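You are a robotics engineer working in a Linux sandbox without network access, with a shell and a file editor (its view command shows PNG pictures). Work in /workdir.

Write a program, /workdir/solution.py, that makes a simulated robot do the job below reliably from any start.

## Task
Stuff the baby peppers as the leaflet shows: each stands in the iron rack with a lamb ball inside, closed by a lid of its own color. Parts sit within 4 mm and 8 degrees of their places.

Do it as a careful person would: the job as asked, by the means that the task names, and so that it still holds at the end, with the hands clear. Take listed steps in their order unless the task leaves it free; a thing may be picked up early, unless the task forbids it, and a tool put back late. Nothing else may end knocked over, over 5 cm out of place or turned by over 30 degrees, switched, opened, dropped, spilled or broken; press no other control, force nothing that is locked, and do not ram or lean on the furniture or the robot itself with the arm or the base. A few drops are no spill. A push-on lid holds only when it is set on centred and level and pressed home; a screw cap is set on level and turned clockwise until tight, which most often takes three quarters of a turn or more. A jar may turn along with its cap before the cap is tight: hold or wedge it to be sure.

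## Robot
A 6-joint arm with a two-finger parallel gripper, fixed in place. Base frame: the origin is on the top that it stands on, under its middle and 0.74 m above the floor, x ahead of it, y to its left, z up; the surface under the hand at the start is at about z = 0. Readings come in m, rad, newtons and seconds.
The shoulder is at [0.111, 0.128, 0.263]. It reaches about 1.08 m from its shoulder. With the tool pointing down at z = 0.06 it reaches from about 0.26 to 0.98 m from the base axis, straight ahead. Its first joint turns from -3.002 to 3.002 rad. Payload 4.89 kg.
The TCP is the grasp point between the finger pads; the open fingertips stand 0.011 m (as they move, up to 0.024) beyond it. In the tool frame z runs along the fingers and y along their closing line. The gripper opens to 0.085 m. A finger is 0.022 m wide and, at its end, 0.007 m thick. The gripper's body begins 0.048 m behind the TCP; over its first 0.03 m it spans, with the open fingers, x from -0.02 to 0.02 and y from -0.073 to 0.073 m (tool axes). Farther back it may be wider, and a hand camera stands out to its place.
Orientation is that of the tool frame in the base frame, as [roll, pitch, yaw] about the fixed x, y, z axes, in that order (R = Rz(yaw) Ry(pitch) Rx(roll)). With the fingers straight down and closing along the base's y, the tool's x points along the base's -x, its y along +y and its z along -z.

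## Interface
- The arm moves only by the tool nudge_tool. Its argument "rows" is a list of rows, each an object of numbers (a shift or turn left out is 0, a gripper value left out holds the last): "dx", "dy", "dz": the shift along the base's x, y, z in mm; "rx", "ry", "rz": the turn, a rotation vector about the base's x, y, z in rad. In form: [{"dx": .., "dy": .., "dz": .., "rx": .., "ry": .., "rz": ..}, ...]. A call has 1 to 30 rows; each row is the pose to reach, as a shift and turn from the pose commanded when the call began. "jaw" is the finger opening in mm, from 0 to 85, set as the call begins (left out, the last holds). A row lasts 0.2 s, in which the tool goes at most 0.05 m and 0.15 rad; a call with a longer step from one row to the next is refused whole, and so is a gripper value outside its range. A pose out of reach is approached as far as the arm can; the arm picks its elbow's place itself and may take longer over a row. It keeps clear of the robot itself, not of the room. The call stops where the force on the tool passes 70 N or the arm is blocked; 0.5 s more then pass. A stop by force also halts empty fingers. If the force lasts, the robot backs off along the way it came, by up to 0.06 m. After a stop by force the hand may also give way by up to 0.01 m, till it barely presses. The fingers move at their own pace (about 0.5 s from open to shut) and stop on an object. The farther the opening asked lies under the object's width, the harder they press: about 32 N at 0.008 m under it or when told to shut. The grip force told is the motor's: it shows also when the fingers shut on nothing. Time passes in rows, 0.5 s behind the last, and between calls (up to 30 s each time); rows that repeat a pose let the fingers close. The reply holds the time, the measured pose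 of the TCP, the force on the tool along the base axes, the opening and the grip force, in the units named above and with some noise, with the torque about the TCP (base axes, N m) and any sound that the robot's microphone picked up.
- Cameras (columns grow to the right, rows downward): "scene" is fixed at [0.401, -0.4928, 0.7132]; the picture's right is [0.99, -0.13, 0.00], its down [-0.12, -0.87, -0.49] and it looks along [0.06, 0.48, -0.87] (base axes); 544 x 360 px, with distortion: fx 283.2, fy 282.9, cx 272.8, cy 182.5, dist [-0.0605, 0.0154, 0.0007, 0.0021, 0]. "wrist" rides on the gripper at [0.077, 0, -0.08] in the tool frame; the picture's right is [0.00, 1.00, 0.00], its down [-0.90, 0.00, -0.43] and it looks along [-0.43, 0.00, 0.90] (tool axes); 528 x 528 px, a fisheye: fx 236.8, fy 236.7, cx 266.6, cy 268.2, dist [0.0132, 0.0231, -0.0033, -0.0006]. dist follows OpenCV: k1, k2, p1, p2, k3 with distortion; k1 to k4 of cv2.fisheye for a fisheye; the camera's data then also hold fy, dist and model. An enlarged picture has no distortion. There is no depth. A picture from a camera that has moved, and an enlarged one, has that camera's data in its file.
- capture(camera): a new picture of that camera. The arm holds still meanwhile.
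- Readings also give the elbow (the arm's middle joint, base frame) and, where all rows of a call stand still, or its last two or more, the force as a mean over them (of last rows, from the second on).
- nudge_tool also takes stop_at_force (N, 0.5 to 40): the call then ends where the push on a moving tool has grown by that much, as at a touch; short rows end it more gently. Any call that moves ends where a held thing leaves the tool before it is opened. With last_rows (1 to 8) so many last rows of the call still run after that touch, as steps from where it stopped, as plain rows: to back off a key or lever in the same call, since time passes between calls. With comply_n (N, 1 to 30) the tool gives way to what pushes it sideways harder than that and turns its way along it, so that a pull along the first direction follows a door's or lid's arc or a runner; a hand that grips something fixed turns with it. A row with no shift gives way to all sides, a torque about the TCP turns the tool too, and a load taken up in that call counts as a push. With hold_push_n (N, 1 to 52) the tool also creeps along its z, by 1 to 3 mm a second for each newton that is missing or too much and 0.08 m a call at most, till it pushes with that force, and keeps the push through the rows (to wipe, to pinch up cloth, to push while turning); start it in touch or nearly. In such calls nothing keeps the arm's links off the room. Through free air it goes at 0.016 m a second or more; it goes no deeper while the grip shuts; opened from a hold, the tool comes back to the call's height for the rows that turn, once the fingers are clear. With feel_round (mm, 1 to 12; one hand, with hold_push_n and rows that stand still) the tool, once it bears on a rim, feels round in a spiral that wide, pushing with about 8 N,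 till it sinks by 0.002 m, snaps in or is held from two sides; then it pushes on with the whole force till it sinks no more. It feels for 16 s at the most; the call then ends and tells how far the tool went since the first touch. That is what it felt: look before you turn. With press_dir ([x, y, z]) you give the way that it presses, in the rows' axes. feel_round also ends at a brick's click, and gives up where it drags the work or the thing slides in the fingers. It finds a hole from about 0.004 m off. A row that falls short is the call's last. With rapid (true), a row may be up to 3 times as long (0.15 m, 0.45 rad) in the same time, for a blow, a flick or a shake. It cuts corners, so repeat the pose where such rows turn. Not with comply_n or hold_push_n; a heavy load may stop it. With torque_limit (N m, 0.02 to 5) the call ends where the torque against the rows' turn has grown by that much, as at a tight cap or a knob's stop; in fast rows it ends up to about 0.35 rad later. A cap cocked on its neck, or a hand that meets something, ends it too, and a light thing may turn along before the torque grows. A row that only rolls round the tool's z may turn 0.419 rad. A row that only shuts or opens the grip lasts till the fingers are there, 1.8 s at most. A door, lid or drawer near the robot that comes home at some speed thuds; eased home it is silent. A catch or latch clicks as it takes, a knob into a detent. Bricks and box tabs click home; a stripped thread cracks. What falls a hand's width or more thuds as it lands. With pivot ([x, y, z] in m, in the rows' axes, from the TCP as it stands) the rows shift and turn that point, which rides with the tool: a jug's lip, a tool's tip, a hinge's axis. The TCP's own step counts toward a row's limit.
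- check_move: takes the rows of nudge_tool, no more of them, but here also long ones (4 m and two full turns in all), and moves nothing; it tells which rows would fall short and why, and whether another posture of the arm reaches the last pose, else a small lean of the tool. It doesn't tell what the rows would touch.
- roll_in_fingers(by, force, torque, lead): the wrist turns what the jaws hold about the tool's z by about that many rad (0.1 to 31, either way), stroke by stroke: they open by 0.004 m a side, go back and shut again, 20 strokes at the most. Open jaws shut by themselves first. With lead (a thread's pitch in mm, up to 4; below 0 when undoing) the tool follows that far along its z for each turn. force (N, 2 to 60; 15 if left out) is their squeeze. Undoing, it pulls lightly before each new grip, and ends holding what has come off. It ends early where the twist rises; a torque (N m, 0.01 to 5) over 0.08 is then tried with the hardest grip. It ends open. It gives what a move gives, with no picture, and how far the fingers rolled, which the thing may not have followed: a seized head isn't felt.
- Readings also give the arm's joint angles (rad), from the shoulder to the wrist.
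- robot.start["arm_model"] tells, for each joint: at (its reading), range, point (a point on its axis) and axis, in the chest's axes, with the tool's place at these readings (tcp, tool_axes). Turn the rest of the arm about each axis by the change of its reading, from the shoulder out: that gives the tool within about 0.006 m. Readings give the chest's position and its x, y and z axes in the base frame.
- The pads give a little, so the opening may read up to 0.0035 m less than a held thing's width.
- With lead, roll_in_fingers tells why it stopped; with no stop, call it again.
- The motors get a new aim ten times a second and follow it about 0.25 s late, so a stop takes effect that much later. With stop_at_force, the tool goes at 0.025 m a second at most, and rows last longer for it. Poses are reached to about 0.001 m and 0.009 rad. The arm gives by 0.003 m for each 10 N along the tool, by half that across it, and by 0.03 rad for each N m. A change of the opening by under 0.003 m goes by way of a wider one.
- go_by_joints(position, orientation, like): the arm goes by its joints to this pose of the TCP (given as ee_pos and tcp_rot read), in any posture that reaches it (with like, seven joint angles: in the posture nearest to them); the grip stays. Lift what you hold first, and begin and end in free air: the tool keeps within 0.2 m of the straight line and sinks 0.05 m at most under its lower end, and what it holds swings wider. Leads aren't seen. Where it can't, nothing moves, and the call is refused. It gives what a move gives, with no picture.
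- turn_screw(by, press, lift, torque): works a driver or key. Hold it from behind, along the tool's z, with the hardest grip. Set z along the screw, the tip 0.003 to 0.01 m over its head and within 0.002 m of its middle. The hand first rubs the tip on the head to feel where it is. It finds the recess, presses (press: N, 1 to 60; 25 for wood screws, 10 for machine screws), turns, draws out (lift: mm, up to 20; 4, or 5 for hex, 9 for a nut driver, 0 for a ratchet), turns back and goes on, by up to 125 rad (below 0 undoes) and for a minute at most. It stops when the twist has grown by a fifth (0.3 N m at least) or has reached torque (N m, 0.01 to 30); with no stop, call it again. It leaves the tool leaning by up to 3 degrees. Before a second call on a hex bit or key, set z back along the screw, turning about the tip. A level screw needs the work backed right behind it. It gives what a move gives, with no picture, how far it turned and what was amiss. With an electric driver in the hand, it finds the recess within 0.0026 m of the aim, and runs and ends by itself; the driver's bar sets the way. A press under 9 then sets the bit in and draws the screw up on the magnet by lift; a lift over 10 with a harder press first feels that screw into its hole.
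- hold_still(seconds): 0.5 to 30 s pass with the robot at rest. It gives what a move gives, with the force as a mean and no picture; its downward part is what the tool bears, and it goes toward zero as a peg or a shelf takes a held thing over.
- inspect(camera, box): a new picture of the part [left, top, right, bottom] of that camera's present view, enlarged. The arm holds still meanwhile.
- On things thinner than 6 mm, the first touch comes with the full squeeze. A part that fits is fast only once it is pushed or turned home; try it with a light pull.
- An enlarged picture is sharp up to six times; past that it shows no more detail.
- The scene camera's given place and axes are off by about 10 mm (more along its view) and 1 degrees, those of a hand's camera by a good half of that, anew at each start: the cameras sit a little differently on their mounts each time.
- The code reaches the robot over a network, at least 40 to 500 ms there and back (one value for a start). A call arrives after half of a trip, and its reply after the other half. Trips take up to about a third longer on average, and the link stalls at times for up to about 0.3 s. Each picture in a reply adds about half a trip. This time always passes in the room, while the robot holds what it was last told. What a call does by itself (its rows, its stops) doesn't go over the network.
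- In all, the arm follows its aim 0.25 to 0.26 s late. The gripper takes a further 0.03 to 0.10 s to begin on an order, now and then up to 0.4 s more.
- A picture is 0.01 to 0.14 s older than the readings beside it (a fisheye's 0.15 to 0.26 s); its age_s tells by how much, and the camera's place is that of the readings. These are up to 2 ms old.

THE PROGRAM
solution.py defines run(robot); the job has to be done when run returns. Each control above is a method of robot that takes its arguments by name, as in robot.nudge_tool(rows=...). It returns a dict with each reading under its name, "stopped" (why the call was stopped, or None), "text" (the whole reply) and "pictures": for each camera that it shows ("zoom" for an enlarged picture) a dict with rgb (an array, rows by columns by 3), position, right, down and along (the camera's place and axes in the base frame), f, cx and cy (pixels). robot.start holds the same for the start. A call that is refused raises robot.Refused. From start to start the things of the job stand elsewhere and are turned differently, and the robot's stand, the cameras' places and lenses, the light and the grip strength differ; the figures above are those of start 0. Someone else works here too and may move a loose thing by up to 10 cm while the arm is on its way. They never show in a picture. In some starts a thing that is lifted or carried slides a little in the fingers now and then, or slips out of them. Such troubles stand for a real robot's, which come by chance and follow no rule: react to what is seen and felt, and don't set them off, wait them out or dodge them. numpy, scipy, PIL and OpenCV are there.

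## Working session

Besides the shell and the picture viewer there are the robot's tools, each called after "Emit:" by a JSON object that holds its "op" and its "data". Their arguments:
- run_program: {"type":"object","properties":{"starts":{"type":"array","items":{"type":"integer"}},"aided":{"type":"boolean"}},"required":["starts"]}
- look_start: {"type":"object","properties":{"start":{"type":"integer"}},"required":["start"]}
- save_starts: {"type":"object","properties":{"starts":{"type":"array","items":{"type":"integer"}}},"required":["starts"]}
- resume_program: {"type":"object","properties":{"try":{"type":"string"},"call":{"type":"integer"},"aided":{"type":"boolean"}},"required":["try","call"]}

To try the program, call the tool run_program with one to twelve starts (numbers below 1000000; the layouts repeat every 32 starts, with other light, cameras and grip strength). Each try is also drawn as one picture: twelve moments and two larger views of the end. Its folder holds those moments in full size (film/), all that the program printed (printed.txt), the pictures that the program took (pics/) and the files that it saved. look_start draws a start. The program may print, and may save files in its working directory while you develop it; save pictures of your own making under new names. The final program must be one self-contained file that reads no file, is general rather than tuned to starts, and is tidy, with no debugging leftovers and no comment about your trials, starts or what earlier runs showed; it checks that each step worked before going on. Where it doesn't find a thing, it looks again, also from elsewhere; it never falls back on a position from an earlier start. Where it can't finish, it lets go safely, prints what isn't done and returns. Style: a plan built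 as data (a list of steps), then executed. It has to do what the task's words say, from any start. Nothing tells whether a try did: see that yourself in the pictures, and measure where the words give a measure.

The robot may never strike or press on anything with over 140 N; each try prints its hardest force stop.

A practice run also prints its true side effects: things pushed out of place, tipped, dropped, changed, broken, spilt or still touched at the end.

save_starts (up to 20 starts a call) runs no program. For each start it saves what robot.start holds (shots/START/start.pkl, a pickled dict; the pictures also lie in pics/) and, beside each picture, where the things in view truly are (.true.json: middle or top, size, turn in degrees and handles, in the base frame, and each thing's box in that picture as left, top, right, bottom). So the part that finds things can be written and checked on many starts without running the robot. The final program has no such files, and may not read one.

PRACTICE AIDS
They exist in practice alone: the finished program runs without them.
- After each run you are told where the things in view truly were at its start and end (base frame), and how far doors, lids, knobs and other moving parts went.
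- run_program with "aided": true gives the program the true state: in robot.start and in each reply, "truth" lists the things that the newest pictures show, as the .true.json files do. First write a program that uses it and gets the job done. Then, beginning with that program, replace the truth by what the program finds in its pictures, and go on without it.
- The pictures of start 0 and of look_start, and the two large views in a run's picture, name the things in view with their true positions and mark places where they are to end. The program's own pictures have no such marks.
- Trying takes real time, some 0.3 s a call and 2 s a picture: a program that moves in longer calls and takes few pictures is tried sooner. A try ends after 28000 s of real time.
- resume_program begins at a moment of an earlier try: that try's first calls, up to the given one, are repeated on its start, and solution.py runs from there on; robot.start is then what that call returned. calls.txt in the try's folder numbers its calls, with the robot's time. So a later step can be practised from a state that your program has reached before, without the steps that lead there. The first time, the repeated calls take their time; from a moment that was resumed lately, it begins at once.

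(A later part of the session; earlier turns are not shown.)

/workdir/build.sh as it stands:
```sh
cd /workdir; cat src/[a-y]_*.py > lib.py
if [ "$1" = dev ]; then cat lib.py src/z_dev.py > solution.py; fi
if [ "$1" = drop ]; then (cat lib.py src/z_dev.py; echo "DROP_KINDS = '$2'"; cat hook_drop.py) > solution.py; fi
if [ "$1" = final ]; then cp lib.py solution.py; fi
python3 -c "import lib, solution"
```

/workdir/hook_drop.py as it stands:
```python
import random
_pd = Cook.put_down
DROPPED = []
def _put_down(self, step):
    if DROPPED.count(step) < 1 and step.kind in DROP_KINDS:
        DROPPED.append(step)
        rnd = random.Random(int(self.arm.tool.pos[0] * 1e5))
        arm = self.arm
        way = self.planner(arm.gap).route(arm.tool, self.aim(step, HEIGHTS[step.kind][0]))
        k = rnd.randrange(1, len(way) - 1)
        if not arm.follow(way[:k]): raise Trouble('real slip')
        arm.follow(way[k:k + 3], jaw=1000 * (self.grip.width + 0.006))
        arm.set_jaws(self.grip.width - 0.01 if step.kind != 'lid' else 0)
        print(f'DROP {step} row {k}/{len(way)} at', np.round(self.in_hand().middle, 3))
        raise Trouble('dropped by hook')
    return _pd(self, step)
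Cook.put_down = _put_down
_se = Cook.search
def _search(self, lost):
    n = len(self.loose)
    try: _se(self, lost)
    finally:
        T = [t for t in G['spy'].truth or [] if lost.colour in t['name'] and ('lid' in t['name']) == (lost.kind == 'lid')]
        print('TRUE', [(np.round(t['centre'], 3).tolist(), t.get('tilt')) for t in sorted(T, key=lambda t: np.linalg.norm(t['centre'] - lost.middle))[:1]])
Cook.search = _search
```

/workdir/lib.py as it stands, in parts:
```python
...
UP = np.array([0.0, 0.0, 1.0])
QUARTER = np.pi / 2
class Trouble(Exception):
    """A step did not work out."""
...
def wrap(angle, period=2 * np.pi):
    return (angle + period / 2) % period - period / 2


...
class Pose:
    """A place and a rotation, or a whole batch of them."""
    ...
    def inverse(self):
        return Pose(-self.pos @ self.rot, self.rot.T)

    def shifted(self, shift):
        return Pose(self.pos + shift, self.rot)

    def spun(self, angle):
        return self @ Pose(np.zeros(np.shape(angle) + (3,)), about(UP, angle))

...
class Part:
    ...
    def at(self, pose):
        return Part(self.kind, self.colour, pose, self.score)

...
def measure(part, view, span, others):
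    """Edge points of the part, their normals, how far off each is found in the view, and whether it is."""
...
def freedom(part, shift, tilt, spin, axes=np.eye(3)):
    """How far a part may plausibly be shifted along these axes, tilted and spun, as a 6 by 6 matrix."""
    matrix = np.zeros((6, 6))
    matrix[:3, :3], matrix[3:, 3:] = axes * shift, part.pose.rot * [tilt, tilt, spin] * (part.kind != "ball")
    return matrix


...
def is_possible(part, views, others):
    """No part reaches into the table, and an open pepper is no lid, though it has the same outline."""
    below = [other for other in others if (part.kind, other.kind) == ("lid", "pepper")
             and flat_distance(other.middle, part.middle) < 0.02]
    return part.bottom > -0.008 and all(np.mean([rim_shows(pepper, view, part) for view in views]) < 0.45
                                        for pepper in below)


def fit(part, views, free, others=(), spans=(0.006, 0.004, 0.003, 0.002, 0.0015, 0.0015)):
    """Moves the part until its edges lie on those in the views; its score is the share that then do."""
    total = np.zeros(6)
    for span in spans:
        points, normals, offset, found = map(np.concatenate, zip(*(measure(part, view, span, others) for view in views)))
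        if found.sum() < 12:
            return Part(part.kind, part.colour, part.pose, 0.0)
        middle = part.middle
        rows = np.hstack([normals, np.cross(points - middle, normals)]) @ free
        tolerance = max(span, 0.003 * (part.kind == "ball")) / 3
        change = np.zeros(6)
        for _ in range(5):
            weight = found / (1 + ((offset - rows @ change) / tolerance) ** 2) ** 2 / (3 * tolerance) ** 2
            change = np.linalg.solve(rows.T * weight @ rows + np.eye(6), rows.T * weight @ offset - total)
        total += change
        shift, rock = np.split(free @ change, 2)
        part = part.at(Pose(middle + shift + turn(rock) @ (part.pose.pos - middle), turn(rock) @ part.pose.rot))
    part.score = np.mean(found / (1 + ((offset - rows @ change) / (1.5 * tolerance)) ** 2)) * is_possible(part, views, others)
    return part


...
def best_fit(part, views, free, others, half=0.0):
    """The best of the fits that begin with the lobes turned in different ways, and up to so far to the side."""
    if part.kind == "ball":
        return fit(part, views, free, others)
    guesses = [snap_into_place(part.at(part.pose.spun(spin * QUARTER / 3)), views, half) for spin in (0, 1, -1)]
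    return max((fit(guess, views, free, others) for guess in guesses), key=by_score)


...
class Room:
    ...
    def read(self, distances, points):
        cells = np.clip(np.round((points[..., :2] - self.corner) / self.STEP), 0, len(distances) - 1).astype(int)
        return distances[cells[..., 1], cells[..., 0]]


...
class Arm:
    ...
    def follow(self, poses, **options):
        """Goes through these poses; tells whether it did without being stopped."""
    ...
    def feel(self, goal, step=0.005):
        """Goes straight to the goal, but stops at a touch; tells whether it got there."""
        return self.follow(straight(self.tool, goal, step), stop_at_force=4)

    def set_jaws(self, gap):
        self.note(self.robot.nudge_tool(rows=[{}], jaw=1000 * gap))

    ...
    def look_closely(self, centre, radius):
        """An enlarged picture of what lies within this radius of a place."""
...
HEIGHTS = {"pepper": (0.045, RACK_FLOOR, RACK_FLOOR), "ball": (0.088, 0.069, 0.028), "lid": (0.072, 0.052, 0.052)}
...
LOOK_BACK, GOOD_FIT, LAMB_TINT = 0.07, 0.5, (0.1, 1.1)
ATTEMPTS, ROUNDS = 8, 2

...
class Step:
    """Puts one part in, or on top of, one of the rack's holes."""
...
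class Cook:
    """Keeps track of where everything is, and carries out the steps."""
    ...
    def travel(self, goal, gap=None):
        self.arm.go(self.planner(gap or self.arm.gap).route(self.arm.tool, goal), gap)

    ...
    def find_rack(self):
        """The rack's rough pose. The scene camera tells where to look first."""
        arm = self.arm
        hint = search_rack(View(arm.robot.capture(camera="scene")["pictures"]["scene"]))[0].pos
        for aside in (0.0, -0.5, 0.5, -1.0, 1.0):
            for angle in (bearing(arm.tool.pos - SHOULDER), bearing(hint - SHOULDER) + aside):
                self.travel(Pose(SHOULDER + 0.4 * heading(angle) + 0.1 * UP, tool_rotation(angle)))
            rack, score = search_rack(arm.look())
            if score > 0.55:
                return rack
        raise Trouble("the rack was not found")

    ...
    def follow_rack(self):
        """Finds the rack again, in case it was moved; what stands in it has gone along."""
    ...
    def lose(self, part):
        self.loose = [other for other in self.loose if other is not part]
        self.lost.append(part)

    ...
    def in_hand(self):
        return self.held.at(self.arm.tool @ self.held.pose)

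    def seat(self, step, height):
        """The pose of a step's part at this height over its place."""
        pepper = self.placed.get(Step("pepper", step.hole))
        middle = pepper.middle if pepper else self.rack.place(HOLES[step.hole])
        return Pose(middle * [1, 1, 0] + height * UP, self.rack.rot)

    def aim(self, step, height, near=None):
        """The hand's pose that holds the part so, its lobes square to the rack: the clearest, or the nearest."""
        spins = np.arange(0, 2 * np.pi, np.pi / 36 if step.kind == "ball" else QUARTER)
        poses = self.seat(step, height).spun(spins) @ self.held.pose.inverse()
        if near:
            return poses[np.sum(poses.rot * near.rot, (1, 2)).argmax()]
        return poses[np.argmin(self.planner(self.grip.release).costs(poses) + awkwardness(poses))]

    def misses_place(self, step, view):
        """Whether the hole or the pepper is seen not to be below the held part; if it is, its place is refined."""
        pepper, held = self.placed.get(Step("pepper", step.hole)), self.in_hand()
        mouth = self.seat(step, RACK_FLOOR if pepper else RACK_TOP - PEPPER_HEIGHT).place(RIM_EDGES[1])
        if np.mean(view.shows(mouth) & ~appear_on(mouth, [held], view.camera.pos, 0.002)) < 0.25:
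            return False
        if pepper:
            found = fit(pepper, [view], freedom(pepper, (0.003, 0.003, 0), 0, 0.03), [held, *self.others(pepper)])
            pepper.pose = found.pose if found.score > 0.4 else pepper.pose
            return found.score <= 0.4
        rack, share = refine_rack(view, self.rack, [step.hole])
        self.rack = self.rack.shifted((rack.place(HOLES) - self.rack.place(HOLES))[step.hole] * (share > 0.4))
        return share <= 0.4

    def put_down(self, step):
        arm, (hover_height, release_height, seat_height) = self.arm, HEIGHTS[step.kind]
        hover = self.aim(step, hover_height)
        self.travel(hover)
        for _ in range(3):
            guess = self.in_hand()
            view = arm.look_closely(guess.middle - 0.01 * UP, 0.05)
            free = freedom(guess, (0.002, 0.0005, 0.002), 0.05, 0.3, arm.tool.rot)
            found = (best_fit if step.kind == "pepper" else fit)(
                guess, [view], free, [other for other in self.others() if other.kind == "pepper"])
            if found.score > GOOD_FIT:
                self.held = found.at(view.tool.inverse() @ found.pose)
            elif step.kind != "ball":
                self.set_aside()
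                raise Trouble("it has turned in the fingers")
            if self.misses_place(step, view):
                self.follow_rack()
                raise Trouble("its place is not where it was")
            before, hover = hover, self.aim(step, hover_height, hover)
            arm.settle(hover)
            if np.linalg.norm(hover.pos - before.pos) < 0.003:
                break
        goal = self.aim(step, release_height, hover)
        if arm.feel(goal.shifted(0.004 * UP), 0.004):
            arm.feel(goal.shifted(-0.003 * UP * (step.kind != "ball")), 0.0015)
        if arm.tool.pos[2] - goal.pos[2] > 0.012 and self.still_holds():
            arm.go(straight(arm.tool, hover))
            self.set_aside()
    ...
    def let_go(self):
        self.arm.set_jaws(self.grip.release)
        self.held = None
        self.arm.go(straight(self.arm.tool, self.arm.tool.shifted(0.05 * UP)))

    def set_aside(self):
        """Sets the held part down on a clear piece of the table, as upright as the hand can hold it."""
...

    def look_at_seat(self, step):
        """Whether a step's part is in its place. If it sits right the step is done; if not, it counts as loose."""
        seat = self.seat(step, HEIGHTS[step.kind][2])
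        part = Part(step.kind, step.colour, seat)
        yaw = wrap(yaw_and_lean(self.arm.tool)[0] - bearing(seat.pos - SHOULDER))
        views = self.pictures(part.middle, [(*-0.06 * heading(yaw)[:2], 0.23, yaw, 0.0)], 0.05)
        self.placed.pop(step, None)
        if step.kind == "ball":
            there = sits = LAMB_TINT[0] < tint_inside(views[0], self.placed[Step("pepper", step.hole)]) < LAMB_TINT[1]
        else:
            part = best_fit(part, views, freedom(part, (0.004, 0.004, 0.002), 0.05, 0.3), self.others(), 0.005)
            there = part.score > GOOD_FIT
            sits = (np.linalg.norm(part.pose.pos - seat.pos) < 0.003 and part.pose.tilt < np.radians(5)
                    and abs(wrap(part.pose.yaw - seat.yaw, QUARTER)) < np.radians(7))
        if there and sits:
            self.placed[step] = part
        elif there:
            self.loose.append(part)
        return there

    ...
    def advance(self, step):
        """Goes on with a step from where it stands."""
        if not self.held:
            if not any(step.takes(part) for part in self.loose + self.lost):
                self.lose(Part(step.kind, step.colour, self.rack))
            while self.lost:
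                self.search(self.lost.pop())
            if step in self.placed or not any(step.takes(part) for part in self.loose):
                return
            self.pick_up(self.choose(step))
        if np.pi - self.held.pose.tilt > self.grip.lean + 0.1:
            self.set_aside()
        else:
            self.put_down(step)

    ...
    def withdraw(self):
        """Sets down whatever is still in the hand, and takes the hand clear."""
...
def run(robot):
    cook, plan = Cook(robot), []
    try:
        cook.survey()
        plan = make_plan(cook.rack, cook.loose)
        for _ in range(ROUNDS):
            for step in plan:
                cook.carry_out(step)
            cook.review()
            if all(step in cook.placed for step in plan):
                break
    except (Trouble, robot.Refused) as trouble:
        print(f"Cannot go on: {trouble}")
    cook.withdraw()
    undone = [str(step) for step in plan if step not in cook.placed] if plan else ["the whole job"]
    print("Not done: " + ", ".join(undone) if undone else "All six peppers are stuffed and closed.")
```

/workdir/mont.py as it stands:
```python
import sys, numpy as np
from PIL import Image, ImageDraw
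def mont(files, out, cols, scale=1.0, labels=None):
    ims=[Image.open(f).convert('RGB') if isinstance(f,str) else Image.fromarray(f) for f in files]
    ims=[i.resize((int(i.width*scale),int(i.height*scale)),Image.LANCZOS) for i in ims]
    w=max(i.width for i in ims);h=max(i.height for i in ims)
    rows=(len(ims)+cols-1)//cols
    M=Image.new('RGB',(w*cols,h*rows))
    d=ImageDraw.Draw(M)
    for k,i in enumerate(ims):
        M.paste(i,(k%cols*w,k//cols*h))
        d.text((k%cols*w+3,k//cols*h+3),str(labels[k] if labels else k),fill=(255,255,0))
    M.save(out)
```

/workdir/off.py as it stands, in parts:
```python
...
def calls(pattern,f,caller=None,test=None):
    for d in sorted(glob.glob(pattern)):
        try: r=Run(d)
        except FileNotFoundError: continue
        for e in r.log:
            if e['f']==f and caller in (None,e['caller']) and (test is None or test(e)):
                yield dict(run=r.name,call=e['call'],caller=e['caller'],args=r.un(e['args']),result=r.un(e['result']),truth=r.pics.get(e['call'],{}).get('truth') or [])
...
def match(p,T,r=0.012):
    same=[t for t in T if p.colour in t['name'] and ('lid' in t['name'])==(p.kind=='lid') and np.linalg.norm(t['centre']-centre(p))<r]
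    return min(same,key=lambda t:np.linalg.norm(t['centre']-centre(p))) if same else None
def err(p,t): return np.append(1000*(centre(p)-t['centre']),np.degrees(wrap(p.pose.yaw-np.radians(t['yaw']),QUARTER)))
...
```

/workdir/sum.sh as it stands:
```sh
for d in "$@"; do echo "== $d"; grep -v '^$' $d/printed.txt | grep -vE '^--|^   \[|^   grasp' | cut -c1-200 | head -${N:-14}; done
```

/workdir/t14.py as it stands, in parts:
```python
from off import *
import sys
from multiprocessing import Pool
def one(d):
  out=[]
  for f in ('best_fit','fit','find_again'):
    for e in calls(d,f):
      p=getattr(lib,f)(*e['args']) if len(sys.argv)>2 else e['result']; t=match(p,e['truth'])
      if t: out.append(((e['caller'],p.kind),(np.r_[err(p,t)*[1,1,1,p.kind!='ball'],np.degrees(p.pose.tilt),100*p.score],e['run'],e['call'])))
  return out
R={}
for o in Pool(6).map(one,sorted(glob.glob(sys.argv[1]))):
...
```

```bash
cd /workdir && cat > t21.py <<'E'
from off import *
import sys
from multiprocessing import Pool
def one(d):
  out=[]
  for e in calls(d,'fit','misses_place'):
      part,views,free,others=e['args'][:4]
      t0=time.time()
      p=best_fit(part,views,freedom(part,(0.003,0.003,0),0,0.3),others)
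      t=match(p,e['truth'])
      if t: out.append((np.r_[err(p,t),100*p.score,100*e['result'].score,err(e['result'],t)],e['run'],e['call'],others[0].kind))
  return out
R=sum(Pool(6).map(one,sorted(glob.glob('runs/01[567]*'))),[])
for kind in ('ball','lid'):
  v=np.array([x[0] for x in R if x[3]==kind]); print(kind,len(v),'sd',v.std(0),'max',np.abs(v).max(0))
for x in R:
    if abs(x[0][3])>3.5 or abs(x[0][9])>5 or x[0][4]<60: print(*x)
E
python3 t21.py
```

```text
ball 53 sd [0.4 0.6 0.4 0.6 4.5 4.5 0.4 0.6 0.4 0.9] max [ 1.1  1.6  0.8  1.3 95.5 95.6  1.1  1.6  0.8  2.3]
lid 61 sd [ 0.9  0.9  2.3 10.9 16.9 18.9  1.   1.1  2.3  5.2] max [ 3.8  4.8  5.3 42.1 92.4 90.3  3.4  5.   5.3 22.4]
[  2.2   4.8  -0.5 -11.6  50.8  49.1   2.2   5.   -0.5 -12.8] 016_start1 676 lid
[ -0.3   1.1  -0.5  -1.6  74.3  63.8  -0.1   1.1  -0.5 -13.6] 016_start1 689 lid
[ 2.2 -1.5 -5.3  5.1 40.6 36.3  2.1 -1.2 -5.3  6.7] 016_start24 522 lid
[ 1.5 -1.2 -5.3  9.2 37.6 33.1  2.3 -1.2 -5.3  6.7] 016_start24 530 lid
[  1.6  -0.7  -5.3 -23.6  35.3  36.9   2.   -1.4  -5.3   6.7] 016_start24 538 lid
[  1.9  -0.6  -5.3 -21.2  36.4  32.8   1.8  -0.6  -5.3   6.7] 016_start24 546 lid
[  1.5  -0.5  -5.3 -22.3  38.4  35.8   1.7  -0.4  -5.3   6.7] 016_start24 554 lid
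[  1.5   0.8  -5.3 -20.1  34.5  29.4   0.7   1.6  -5.3   7.7] 016_start24 562 lid
[  0.1   0.4  -5.3 -19.4  38.   33.3   0.6   1.9  -5.3   7.7] 016_start24 666 lid
[  0.2   0.3  -5.3 -23.4  40.9  32.6   0.5   1.5  -5.3   7.7] 016_start24 674 lid
[ 0.2  0.5 -5.3 42.1 40.9 36.  -0.7  1.2 -5.3  7.7] 016_start24 682 lid
[  0.1   0.4  -5.3 -21.6  39.9  35.1   0.9   2.1  -5.3   7.8] 016_start24 690 lid
[ -0.1   0.3  -5.3 -20.8  40.9  31.3   0.7   2.1  -5.3   7.7] 016_start24 698 lid
[ -0.1   0.7  -5.3 -21.7  41.   36.7   1.1   2.3  -5.3   7.7] 016_start24 706 lid
[  0.2   0.4  -5.3 -21.5  40.9  33.7   0.4   2.1  -5.3   7.7] 016_start24 714 lid
[  0.5   0.5  -5.3 -20.6  43.9  37.1  -0.2   1.9  -5.3   7.7] 016_start24 722 lid
[ 2.8  1.4 -3.5 -1.4 36.8 33.8  2.5  1.2 -3.5 -1.3] 016_start7 554 lid
[  3.8   0.1  -0.2 -28.4  43.5  36.2   3.4  -1.1  -0.2  -4.2] 017_start24 414 lid
[ 0.7 -0.6 -0.2 -0.5 59.2 55.3  0.7 -0.6 -0.2 -4.1] 017_start24 422 lid
[  0.7  -0.6  -0.4   2.1  71.5  48.5   1.1  -0.6  -0.4 -22.4] 017_start7 356 lid
```

```bash
cd /workdir && cp -r src src_old2 && python3 - <<'E'
import re
p='src/g_job.py'; s=open(p).read()
def rep(a,b):
    global s
    assert s.count(a)==1,(s.count(a),a)
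    s=s.replace(a,b)
rep('''            found = fit(pepper, [view], freedom(pepper, (0.003, 0.003, 0), 0, 0.03), [held, *self.others(pepper)])
            pepper.pose = found.pose if found.score > 0.4 else pepper.pose
''','''            found = best_fit(pepper, [view], freedom(pepper, (0.003, 0.003, 0), 0, 0.3), [held, *self.others(pepper)])
            pepper.pose = found.pose if found.score > GOOD_FIT else pepper.pose
''')
rep('''    def put_down(self, step):
        arm, (hover_height, release_height, seat_height) = self.arm, HEIGHTS[step.kind]
        hover = self.aim(step, hover_height)
        self.travel(hover)
        for _ in range(3):
            guess = self.in_hand()
            view = arm.look_closely(guess.middle - 0.01 * UP, 0.05)
            free = freedom(guess, (0.002, 0.0005, 0.002), 0.05, 0.3, arm.tool.rot)
            found = (best_fit if step.kind == "pepper" else fit)(
                guess, [view], free, [other for other in self.others() if other.kind == "pepper"])
            if found.score > GOOD_FIT:
                self.held = found.at(view.tool.inverse() @ found.pose)
            elif step.kind != "ball":
                self.set_aside()
                raise Trouble("it has turned in the fingers")
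            if self.misses_place(step, view):
                self.follow_rack()
                raise Trouble("its place is not where it was")
            before, hover = hover, self.aim(step, hover_height, hover)
''','''    def look_from_above(self, step):
        """Measures how the held part sits in the fingers, and checks its place below."""
        guess, pepper = self.in_hand(), self.placed.get(Step("pepper", step.hole))
        view = self.arm.look_closely(guess.middle - 0.01 * UP, 0.05)
        free = freedom(guess, (0.002, 0.0005, 0.002), 0.05, 0.3, self.arm.tool.rot)
        found = (best_fit if step.kind == "pepper" else fit)(
            guess, [view], free, [other for other in self.others() if other.kind == "pepper"])
        if found.score > GOOD_FIT:
            self.held = found.at(view.tool.inverse() @ found.pose)
        elif step.kind != "ball":
            self.set_aside()
            raise Trouble("it has turned in the fingers")
        if self.misses_place(step, view):
            self.follow_rack()
            raise Trouble("its place is not where it was")
        if pepper and not self.is_square(pepper, 8):
            self.placed = {done: part for done, part in self.placed.items() if done.hole != step.hole}
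            self.loose.append(pepper)
            self.set_aside()
            raise Trouble("its pepper has turned, and has to be set again first")

    def put_down(self, step):
        arm, (hover_height, release_height, seat_height) = self.arm, HEIGHTS[step.kind]
        hover = self.aim(step, hover_height)
        self.travel(hover)
        for _ in range(3):
            self.look_from_above(step)
            before, hover = hover, self.aim(step, hover_height, hover)
''')
rep('''            sits = (np.linalg.norm(part.pose.pos - seat.pos) < 0.003 and part.pose.tilt < np.radians(5)
                    and abs(wrap(part.pose.yaw - seat.yaw, QUARTER)) < np.radians(7))
''','''            sits = np.linalg.norm(part.pose.pos - seat.pos) < 0.003 and self.is_square(part, 6)
''')
rep('''    def look_at_seat(self, step):''','''    def is_square(self, part, degrees):
        """Whether a part stands upright, with its lobes square to the rack."""
        return np.degrees(max(part.pose.tilt, abs(wrap(part.pose.yaw - self.rack.yaw, QUARTER)))) < degrees

    def look_at_seat(self, step):''')
rep("self.lose(Part(step.kind, step.colour, self.rack))","self.lose(Part(step.kind, step.colour, self.seat(step, 0.0)))")
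rep("ATTEMPTS, ROUNDS = 8, 2","ATTEMPTS, ROUNDS = 8, 3")
rep('''        print(f"Cannot go on: {trouble}")
    cook.withdraw()
''','''        print(f"Cannot go on: {trouble}")
    cook.withdraw()
''')
rep('''        arm = self.arm
        if self.held:
            arm.feel(arm.tool.shifted(-arm.tool.pos[2] * UP))
            self.let_go()
        arm.follow(''','''        arm = self.arm
        if self.held:
            arm.feel(arm.tool.shifted(-arm.tool.pos[2] * UP))
            arm.set_jaws(self.grip.release)
        arm.follow(''')
open(p,'w').write(s)
p='src/d_parts.py'; s=open(p).read()
rep('''        points, normals, offset, found = map(np.concatenate, zip(*(measure(part, view, span, others) for view in views)))
''','''        edges = [measure(part, view, span, others) for view in views]
        points, normals, offset, found = map(np.concatenate, zip(*edges))
''')
rep('''    part.score = np.mean(found / (1 + ((offset - rows @ change) / (1.5 * tolerance)) ** 2)) * is_possible(part, views, others)
''','''    agreement = found / (1 + ((offset - rows @ change) / (1.5 * tolerance)) ** 2)
    part.score = agreement.mean() * is_possible(part, views, others)
''')
open(p,'w').write(s)
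E
cat > hook_turn.py <<'E'
_seat = Cook.seat
TWISTED = {}
def _twisted_seat(self, step, height):
    pose = _seat(self, step, height)
    if step.kind == 'pepper' and step.hole in (0, 1, 5) and step.hole not in TWISTED: return pose.spun(np.radians({0: 25, 1: -14, 5: 40}[step.hole]))
    return pose
Cook.seat = _twisted_seat
_sq = Cook.is_square
def _is_square(self, part, degrees):
    f = sys._getframe(1); step = f.f_locals['step']
    if step.hole in (0, 1, 5):
        if step.kind == 'pepper' and step.hole not in TWISTED:
            TWISTED[step.hole] = 1; print('TWIST', step); part.pose = Pose(part.pose.pos, self.rack.rot); return True
        if step.kind == 'ball' and step.hole != 0:
            part.pose = Pose(part.pose.pos, self.rack.rot); return True
    return _sq(self, part, degrees)
Cook.is_square = _is_square
E
cat >> build.sh <<'E'
if [ "$1" = turn ]; then cat lib.py src/z_dev.py hook_turn.py > solution.py; python3 -c "import solution"; fi
E
sh build.sh turn; awk 'length>120{print FILENAME": "FNR}' lib.py; python3 t14.py 'runs/015*' | head -30
```

```text
('put_down', 'pepper') 39 mean [ 0.1  0.1 -0.3  0.2  0.6 86.9] sd [0.4 0.5 0.4 1.2] max [1.  1.1 1.1 5.7 1.3] low [79. 80. 81. 81.]
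     [ 0.1 -0.4 -0.  -5.7  0.9 86.5] 015_start47 407
('look_at_seat', 'pepper') 31 mean [ 0.1 -0.1 -0.3  0.   0.5 92.4] sd [0.5 0.4 0.4 1.1] max [1.2 0.9 0.9 3.  1.1] low [87. 87. 88. 88.]
('look_at_seat', 'lid') 71 mean [-0.1 -0.2 -0.4 -0.2  0.4 80.7] sd [0.5 0.6 0.5 1.9] max [ 1.1  1.4  1.4 11.4  0.8] low [73. 73. 74. 75.]
     [ 0.2 -0.5 -1.  -6.5  0.3 79.7] 015_start45 288
     [  0.3  -0.2  -0.2 -11.4   0.5  74. ] 015_start47 342
('put_down', 'ball') 31 mean [ 0.3 -0.1 -1.9  0.   0.2 79. ] sd [0.8 0.8 1.5 0. ] max [3.  2.1 5.3 0.  0.4] low [62. 71. 75. 75.]
     [ 3.  -1.7 -5.3 -0.   0.1 62.4] 015_start47 440
('sees_place', 'pepper') 63 mean [ 0.2 -0.1 -0.3 -0.   0.6 75.5] sd [0.7 0.7 0.4 1. ] max [4.1 2.5 0.9 3.  1.1] low [36. 64. 66. 66.]
     [ 0.9  2.  -0.9  0.4  1.  69.5] 015_start44 262
     [ 4.1  2.5 -0.   1.1  0.2 35.7] 015_start47 216
     [ 1.4 -1.1 -0.7  0.3  1.1 78.5] 015_start47 288
('put_down', 'lid') 32 mean [ 0.2 -0.2 -0.  -0.1  0.4 87.3] sd [0.4 0.5 0.4 2.4] max [1.2 1.2 1.  6.7 1.1] low [72. 76. 78. 79.]
     [-0.1 -0.2  0.2 -6.7  0.6 81.6] 015_start44 262
     [-0.4 -0.5 -0.2  6.2  0.3 87.3] 015_start45 281
     [ 1.   0.2  0.5  5.6  0.1 76.3] 015_start47 333
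('pick_up', 'pepper') 36 mean [-0.  -0.2 -0.   1.1  0.1 85. ] sd [0.4 0.4 0.1 6.5] max [ 1.   1.1  0.3 38.9  0.6] low [48. 70. 73. 75.]
     [-0.6 -0.6  0.  38.9  0.  47.6] 015_start51 72
('pick_up', 'ball') 30 mean [ 0.1  0.5 -1.5  0.   0.  88.3] sd [0.9 0.9 1.4 0. ] max [1.7 2.6 2.  0.  0. ] low [80. 84. 85. 86.]
     [-0.   2.6 -2.  -0.   0.  86.6] 015_start45 188
('pick_up', 'lid') 32 mean [ 0.  -0.3 -0.  -0.3  0.  86.5] sd [0.5 0.4 0.2 2. ] max [1.2 1.4 1.  6.4 0.5] low [75. 77. 79. 80.]
     [ 0.3  0.1  0.  -6.4  0.  79. ] 015_start44 257
```

```bash
cd /workdir && python3 t14.py 'runs/015*' re | cut -c1-170 | head -30; python3 t14.py 'runs/017*' | cut -c1-170 | grep -A12 "look_at_seat', 'lid" | head -20
```

```text
('put_down', 'pepper') 39 mean [-0.   0.  -0.2  0.3  0.5 89.8] sd [0.3 0.5 0.4 0.7] max [0.8 1.1 1.  3.  1.2] low [83. 83. 85. 85.]
('look_at_seat', 'pepper') 31 mean [ 0.  -0.2 -0.  -0.1  0.4 94.7] sd [0.5 0.5 0.4 0.7] max [1.1 1.1 0.8 1.6 0.8] low [90. 90. 91. 92.]
('look_at_seat', 'lid') 71 mean [-0.1 -0.2  0.1  0.   0.4 82.2] sd [0.5 0.5 0.3 0.9] max [1.1 1.4 0.9 2.5 0.9] low [70. 72. 73. 75.]
('put_down', 'ball') 31 mean [ 0.3 -0.  -2.   0.   0.2 79.1] sd [0.8 0.8 1.5 0. ] max [3.  2.1 5.3 0.  0.4] low [69. 70. 72. 73.]
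     [ 3.  -1.7 -5.3 -0.   0.1 68.6] 015_start47 440
('sees_place', 'pepper') 63 mean [ 0.2 -0.1 -0.3 -0.   0.6 77.4] sd [0.7 0.7 0.4 1. ] max [4.  2.6 0.9 2.9 1.1] low [36. 67. 69. 69.]
     [ 4.   2.6 -0.   1.1  0.2 35.8] 015_start47 216
('put_down', 'lid') 32 mean [ 0.1 -0.3  0.2 -0.2  0.5 89.2] sd [0.4 0.5 0.4 2.4] max [1.  1.3 0.9 6.8 0.9] low [77. 78. 79. 80.]
     [-0.  -0.3  0.3 -6.8  0.3 81.7] 015_start44 262
     [-0.5 -0.8  0.1  6.2  0.7 88.6] 015_start45 281
     [ 0.8  0.2  0.6  5.4  0.5 79.4] 015_start47 333
('pick_up', 'pepper') 36 mean [-0.  -0.2 -0.   0.1  0.1 88.9] sd [0.4 0.4 0.1 0.7] max [1.  1.1 0.3 1.6 0.6] low [75. 76. 78. 79.]
('pick_up', 'ball') 30 mean [ 0.1  0.6 -1.5  0.   0.  88.3] sd [0.9 0.9 1.4 0. ] max [2.  2.7 2.  0.  0. ] low [80. 84. 85. 85.]
     [ 0.   2.7 -2.  -0.   0.  88.8] 015_start45 188
('pick_up', 'lid') 32 mean [ 0.1 -0.3 -0.   0.1  0.  91.9] sd [0.5 0.4 0.2 1. ] max [1.2 1.3 1.  2.4 0.5] low [78. 82. 87. 88.]
('look_at_seat', 'lid') 69 mean [ 0.   0.1  0.  -0.   0.4 79.2] sd [0.6 0.7 0.6 4.6] max [ 3.2  3.8  2.7 29.   0.9] low [55. 60. 65. 66.]
     [-0.1 -0.3  0.2 29.   0.9 65. ] 017_start1 625
     [ 2.9  3.8 -2.6 -1.6  0.5 55.3] 017_start24 324
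     [ -0.1  -0.3  -0.2 -23.8   0.7  65.9] 017_start24 364
     [ 3.2  2.6 -2.7 -3.2  0.7 60.1] 017_start7 343
('put_down', 'ball') 30 mean [ 0.3  0.2 -1.9  0.   0.2 78.3] sd [0.8 0.9 1.3 0. ] max [1.9 3.1 4.1 0.  0.4] low [65. 66. 73. 73.]
     [ 1.6  3.1 -2.9 -0.   0.2 82. ] 017_start1 183
('misses_place', 'pepper') 58 mean [ 0.1 -0.1 -0.  -0.3  0.5 77.2] sd [0.7 0.7 0.4 3.2] max [ 3.4  1.6  0.8 22.4  1.1] low [36. 49. 55. 63.]
     [-2.   1.1  0.3 -0.2  0.1 87.2] 017_start19 359
     [ 3.4 -1.1 -0.2 -4.2  0.6 36.2] 017_start24 414
     [  1.1  -0.6  -0.4 -22.4   0.6  48.5] 017_start7 356
('put_down', 'lid') 32 mean [ 0.2  0.1  0.2 -0.1  0.5 88. ] sd [0.6 0.6 0.6 1. ] max [1.7 1.2 2.7 2.9 1.1] low [69. 74. 79. 80.]
('pick_up', 'pepper') 30 mean [ 0.  -0.1 -0.   0.   0.  89. ] sd [0.3 0.5 0.  0.7] max [0.6 1.  0.1 1.3 0.2] low [74. 77. 78. 84.]
```

Emit:
{"op": "run_program", "data": {"starts": [2,3,8,21], "aided": true}}

```text
start 2: the program ran to its end; ended at 848 s after 477 calls; force stops 0; side effects: none; picture: runs/018_start2/film.png
truly, at the start (base frame, m): iron pepper rack middle [0.555, 0.24, 0.016], turned 0.0 degrees; red baby pepper middle [0.368, 0.197, 0.026], turned 173.0 degrees; lamb ball middle [0.406, 0.366, 0.016], turned 114.0 degrees; red pepper lid middle [0.836, 0.38, 0.02], turned -161.0 degrees; yellow baby pepper middle [0.266, 0.383, 0.026], turned -156.0 degrees; lamb ball middle [0.555, 0.384, 0.02], turned -130.0 degrees; yellow pepper lid middle [0.689, 0.077, 0.02], turned -145.0 degrees; green baby pepper middle [0.253, 0.144, 0.026], turned -135.0 degrees; lamb ball middle [0.63, 0.405, 0.02], turned 126.0 degrees; green pepper lid middle [0.823, 0.244, 0.02], turned -63.0 degrees; green baby pepper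 middle [0.364, 0.319, 0.026], turned -64.0 degrees; lamb ball middle [0.491, 0.436, 0.02], turned -30.0 degrees; green pepper lid middle [0.743, 0.196, 0.02], turned -167.0 degrees; yellow baby pepper middle [0.46, 0.093, 0.026], turned 61.0 degrees; lamb ball middle [0.555, 0.436, 0.02], turned 20.0 degrees; yellow pepper lid middle [0.737, 0.309, 0.02], turned 24.0 degrees
truly, at the end (base frame, m): iron pepper rack middle [0.555, 0.24, 0.016], turned 0.0 degrees; red baby pepper middle [0.635, 0.279, 0.032], turned 180.0 degrees; red pepper lid middle [0.475, 0.2, 0.072], turned -179.0 degrees; yellow baby pepper middle [0.555, 0.201, 0.032], turned 180.0 degrees; yellow pepper lid middle [0.555, 0.278, 0.072], turned -90.0 degrees; green baby pepper middle [0.477, 0.279, 0.032], turned 177.0 degrees; green pepper lid middle [0.633, 0.2, 0.072], turned -91.0 degrees; green baby pepper middle [0.633, 0.201, 0.032], turned -90.0 degrees; green pepper lid middle [0.477, 0.279, 0.072], turned -180.0 degrees; yellow baby pepper middle [0.554, 0.278, 0.032], turned 90.0 degrees; yellow pepper lid middle [0.555, 0.201, 0.072], turned 1.0 degrees; red baby pepper middle [0.477, 0.201, 0.032], turned 0.0 degrees; red pepper lid middle [0.634, 0.279, 0.072], turned 91.0 degrees; meatball dish middle [0.555, 0.41, 0.005], turned 0.0 degrees; leaflet middle [0.481, 0.59, 0.133], turned 1.0 degrees

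start 3: the program ran to its end; ended at 1013 s after 468 calls; force stops 0; side effects: none; picture: runs/018_start3/film.png
truly, at the start (base frame, m): iron pepper rack middle [0.562, -0.223, 0.016], turned -45.0 degrees; red baby pepper middle [0.412, -0.097, 0.026], turned 145.0 degrees; lamb ball middle [0.576, -0.029, 0.016], turned 68.0 degrees; red pepper lid middle [0.843, -0.335, 0.02], turned 123.0 degrees; yellow baby pepper middle [0.585, 0.111, 0.026], turned -151.0 degrees; lamb ball middle [0.669, -0.138, 0.02], turned -178.0 degrees; yellow pepper lid middle [0.392, -0.425, 0.02], turned 79.0 degrees; green baby pepper middle [0.249, -0.091, 0.026], turned -73.0 degrees; lamb ball middle [0.712, -0.185, 0.02], turned -128.0 degrees; green pepper lid middle [0.778, -0.393, 0.02], turned -119.0 degrees; green baby pepper middle [0.478, -0.029, 0.026], turned -153.0 degrees; lamb ball middle [0.528, 0.042, 0.016], turned -156.0 degrees; green pepper lid middle [0.709, -0.354, 0.02], turned -64.0 degrees; yellow baby pepper middle [0.354, -0.221, 0.026], turned 24.0 degrees; lamb ball middle [0.686, -0.067, 0.02], turned 29.0 degrees; yellow pepper lid middle [0.825, -0.234, 0.02], turned -38.0 degrees
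truly, at the end (base frame, m): iron pepper rack middle [0.562, -0.223, 0.016], turned -45.0 degrees; red baby pepper middle [0.644, -0.253, 0.032], turned 135.0 degrees; red pepper lid middle [0.643, -0.253, 0.072], turned 134.0 degrees; yellow baby pepper middle [0.589, -0.196, 0.032], turned 135.0 degrees; yellow pepper lid middle [0.534, -0.25, 0.072], turned 134.0 degrees; green baby pepper middle [0.534, -0.14, 0.032], turned -136.0 degrees; green pepper lid middle [0.59, -0.307, 0.072], turned -136.0 degrees; green baby pepper middle [0.59, -0.308, 0.032], turned 135.0 degrees; green pepper lid middle [0.534, -0.14, 0.072], turned -45.0 degrees; yellow baby pepper middle [0.534, -0.25, 0.032], turned -45.0 degrees; yellow pepper lid middle [0.588, -0.197, 0.072], turned -47.0 degrees; red baby pepper middle [0.48, -0.196, 0.032], turned 45.0 degrees; red pepper lid middle [0.48, -0.197, 0.072], turned 44.0 degrees; meatball dish middle [0.688, -0.12, 0.005], turned -48.0 degrees; leaflet middle [0.873, -0.035, 0.133], turned -48.0 degrees

start 8: the program ran to its end; ended at 784 s after 459 calls; force stops 0; side effects: none; picture: runs/018_start8/film.png
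truly, at the start (base frame, m): iron pepper rack middle [0.633, -0.293, 0.016], turned -45.0 degrees; red baby pepper middle [0.529, -0.134, 0.026], turned 27.0 degrees; lamb ball middle [0.689, -0.146, 0.02], turned 135.0 degrees; red pepper lid middle [0.963, -0.358, 0.02], turned -6.0 degrees; yellow baby pepper middle [0.677, 0.087, 0.026], turned -47.0 degrees; lamb ball middle [0.735, -0.192, 0.02], turned -175.0 degrees; yellow pepper lid middle [0.733, -0.487, 0.02], turned -169.0 degrees; green baby pepper middle [0.344, -0.184, 0.026], turned -74.0 degrees; lamb ball middle [0.78, -0.237, 0.02], turned -125.0 degrees; green pepper lid middle [0.857, -0.452, 0.02], turned -98.0 degrees; green baby pepper middle [0.644, -0.066, 0.026], turned 98.0 degrees; lamb ball middle [0.725, -0.088, 0.021], turned 18.0 degrees; green pepper lid middle [0.794, -0.398, 0.02], turned 64.0 degrees; yellow baby pepper middle [0.466, -0.181, 0.026], turned -53.0 degrees; lamb ball middle [0.771, -0.155, 0.02], turned -25.0 degrees; yellow pepper lid middle [0.902, -0.278, 0.02], turned 61.0 degrees
truly, at the end (base frame, m): iron pepper rack middle [0.633, -0.293, 0.016], turned -45.0 degrees; red baby pepper middle [0.716, -0.32, 0.032], turned 45.0 degrees; red pepper lid middle [0.55, -0.267, 0.072], turned -44.0 degrees; yellow baby pepper middle [0.661, -0.264, 0.032], turned -135.0 degrees; yellow pepper lid middle [0.607, -0.321, 0.072], turned -135.0 degrees; green baby pepper middle [0.605, -0.211, 0.032], turned -135.0 degrees; green pepper lid middle [0.661, -0.376, 0.072], turned -134.0 degrees; green baby pepper middle [0.661, -0.375, 0.032], turned 45.0 degrees; green pepper lid middle [0.604, -0.211, 0.072], turned 45.0 degrees; yellow baby pepper middle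 [0.606, -0.321, 0.032], turned -135.0 degrees; yellow pepper lid middle [0.66, -0.263, 0.072], turned 45.0 degrees; red baby pepper middle [0.55, -0.267, 0.032], turned -42.0 degrees; red pepper lid middle [0.715, -0.32, 0.072], turned 44.0 degrees; meatball dish middle [0.754, -0.175, 0.005], turned -45.0 degrees; leaflet middle [0.918, -0.044, 0.133], turned -44.0 degrees

start 21: the program ran to its end; ended at 855 s after 480 calls; force stops 0; side effects: none; picture: runs/018_start21/film.png
truly, at the start (base frame, m): iron pepper rack middle [0.605, -0.319, 0.016], turned -42.0 degrees; red baby pepper middle [0.505, -0.128, 0.026], turned 139.0 degrees; lamb ball middle [0.679, -0.161, 0.02], turned 134.0 degrees; red pepper lid middle [0.947, -0.373, 0.02], turned 137.0 degrees; yellow baby pepper middle [0.565, 0.032, 0.026], turned 110.0 degrees; lamb ball middle [0.723, -0.206, 0.02], turned -176.0 degrees; yellow pepper lid middle [0.711, -0.494, 0.02], turned 170.0 degrees; green baby pepper middle [0.378, -0.3, 0.026], turned -9.0 degrees; lamb ball middle [0.768, -0.252, 0.02], turned -126.0 degrees; green pepper lid middle [0.861, -0.458, 0.02], turned -44.0 degrees; green baby pepper middle [0.622, -0.059, 0.026], turned 107.0 degrees; lamb ball middle [0.716, -0.124, 0.02], turned -76.0 degrees; green pepper lid middle [0.796, -0.409, 0.02], turned -45.0 degrees; yellow baby pepper middle [0.403, -0.194, 0.026], turned -97.0 degrees; lamb ball middle [0.766, -0.156, 0.02], turned -147.0 degrees; yellow pepper lid middle [0.829, -0.33, 0.02], turned -71.0 degrees
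truly, at the end (base frame, m): iron pepper rack middle [0.605, -0.319, 0.016], turned -42.0 degrees; red baby pepper middle [0.689, -0.344, 0.032], turned 136.0 degrees; red pepper lid middle [0.688, -0.344, 0.072], turned 138.0 degrees; yellow baby pepper middle [0.632, -0.289, 0.032], turned 47.0 degrees; yellow pepper lid middle [0.579, -0.349, 0.072], turned 138.0 degrees; green baby pepper middle [0.637, -0.401, 0.032], turned -42.0 degrees; green pepper lid middle [0.636, -0.4, 0.072], turned -41.0 degrees; green baby pepper middle [0.574, -0.239, 0.032], turned 48.0 degrees; green pepper lid middle [0.572, -0.239, 0.072], turned -43.0 degrees; yellow baby pepper middle [0.579, -0.348, 0.032], turned -45.0 degrees; yellow pepper lid middle [0.632, -0.291, 0.072], turned -40.0 degrees; red baby pepper middle [0.522, -0.298, 0.032], turned -42.0 degrees; red pepper lid middle [0.522, -0.298, 0.072], turned 48.0 degrees; meatball dish middle [0.742, -0.189, 0.005], turned -46.0 degrees
```

```bash
cd /workdir && N=30 sh sum.sh runs/018*
```

```text
== runs/018_start2
TWIST green pepper at hole 6
TWIST yellow pepper at hole 2
TWIST green pepper at hole 1
   !! call 131 t 227.4 stopped in row 8: the held thing left the tool; the commande [0.6938, 0.3509, 0.1035] 0.0242
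lamb ball at hole 6: the move was stopped: stopped in row 8: the held thing left the tool; the commanded pose is now the measured one
lamb ball at hole 1: its pepper has turned, and has to be set again first
yellow lid at hole 2: its pepper has turned, and has to be set again first
green lid at hole 6: its pepper has turned, and has to be set again first
All six peppers are stuffed and closed.
calls 477 t 848.4 real 844 cpu 31 fmax 2.9
== runs/018_start21
TWIST green pepper at hole 1
TWIST yellow pepper at hole 2
TWIST green pepper at hole 6
lamb ball at hole 1: its pepper has turned, and has to be set again first
green lid at hole 6: its pepper has turned, and has to be set again first
yellow lid at hole 2: its pepper has turned, and has to be set again first
All six peppers are stuffed and closed.
calls 480 t 854.8 real 840 cpu 28 fmax 3.9
== runs/018_start3
TWIST green pepper at hole 1
TWIST yellow pepper at hole 2
yellow pepper at hole 5: it is not where it was
TWIST green pepper at hole 6
lamb ball at hole 1: its pepper has turned, and has to be set again first
green lid at hole 6: its pepper has turned, and has to be set again first
yellow lid at hole 2: its pepper has turned, and has to be set again first
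All six peppers are stuffed and closed.
calls 468 t 1013.2 real 944 cpu 30 fmax 4.0
== runs/018_start8
TWIST green pepper at hole 1
TWIST yellow pepper at hole 2
TWIST green pepper at hole 6
lamb ball at hole 1: its pepper has turned, and has to be set again first
green lid at hole 6: its pepper has turned, and has to be set again first
yellow lid at hole 2: its pepper has turned, and has to be set again first
All six peppers are stuffed and closed.
calls 459 t 784.4 real 778 cpu 27 fmax 3.9
```

```bash
cd /workdir && sh build.sh final && cmp lib.py solution.py && grep -nE "truth|pickle|open\(|dev|hook|debug" solution.py; ls runs/018_start2 runs/018_start2/film; python3 - <<'E'
import ast,re
src=open('solution.py').read(); t=ast.parse(src)
names=[]
for n in ast.walk(t):
    if isinstance(n,(ast.FunctionDef,ast.ClassDef)): names.append(n.name)
for n in t.body:
    if isinstance(n,ast.Assign):
        names+= [x.id for tg in n.targets for x in ast.walk(tg) if isinstance(x,ast.Name)]
    if isinstance(n,(ast.Import,ast.ImportFrom)): names+=[a.asname or a.name for a in n.names]
print('used once:',[n for n in names if len(re.findall(r'\b'+n+r'\b',src))<2])
E
```

```text
runs/018_start2:
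calls.txt
film
film.png
log.pkl
pics
printed.txt
solution.py

runs/018_start2/film:
00_0s.png
01_37s.png
02_60s.png
03_98s.png
04_139s.png
05_200s.png
06_253s.png
07_360s.png
08_496s.png
09_649s.png
10_725s.png
11_848s.png
used once: ['__matmul__', '__getitem__', 'BALL_RADIUS']
```

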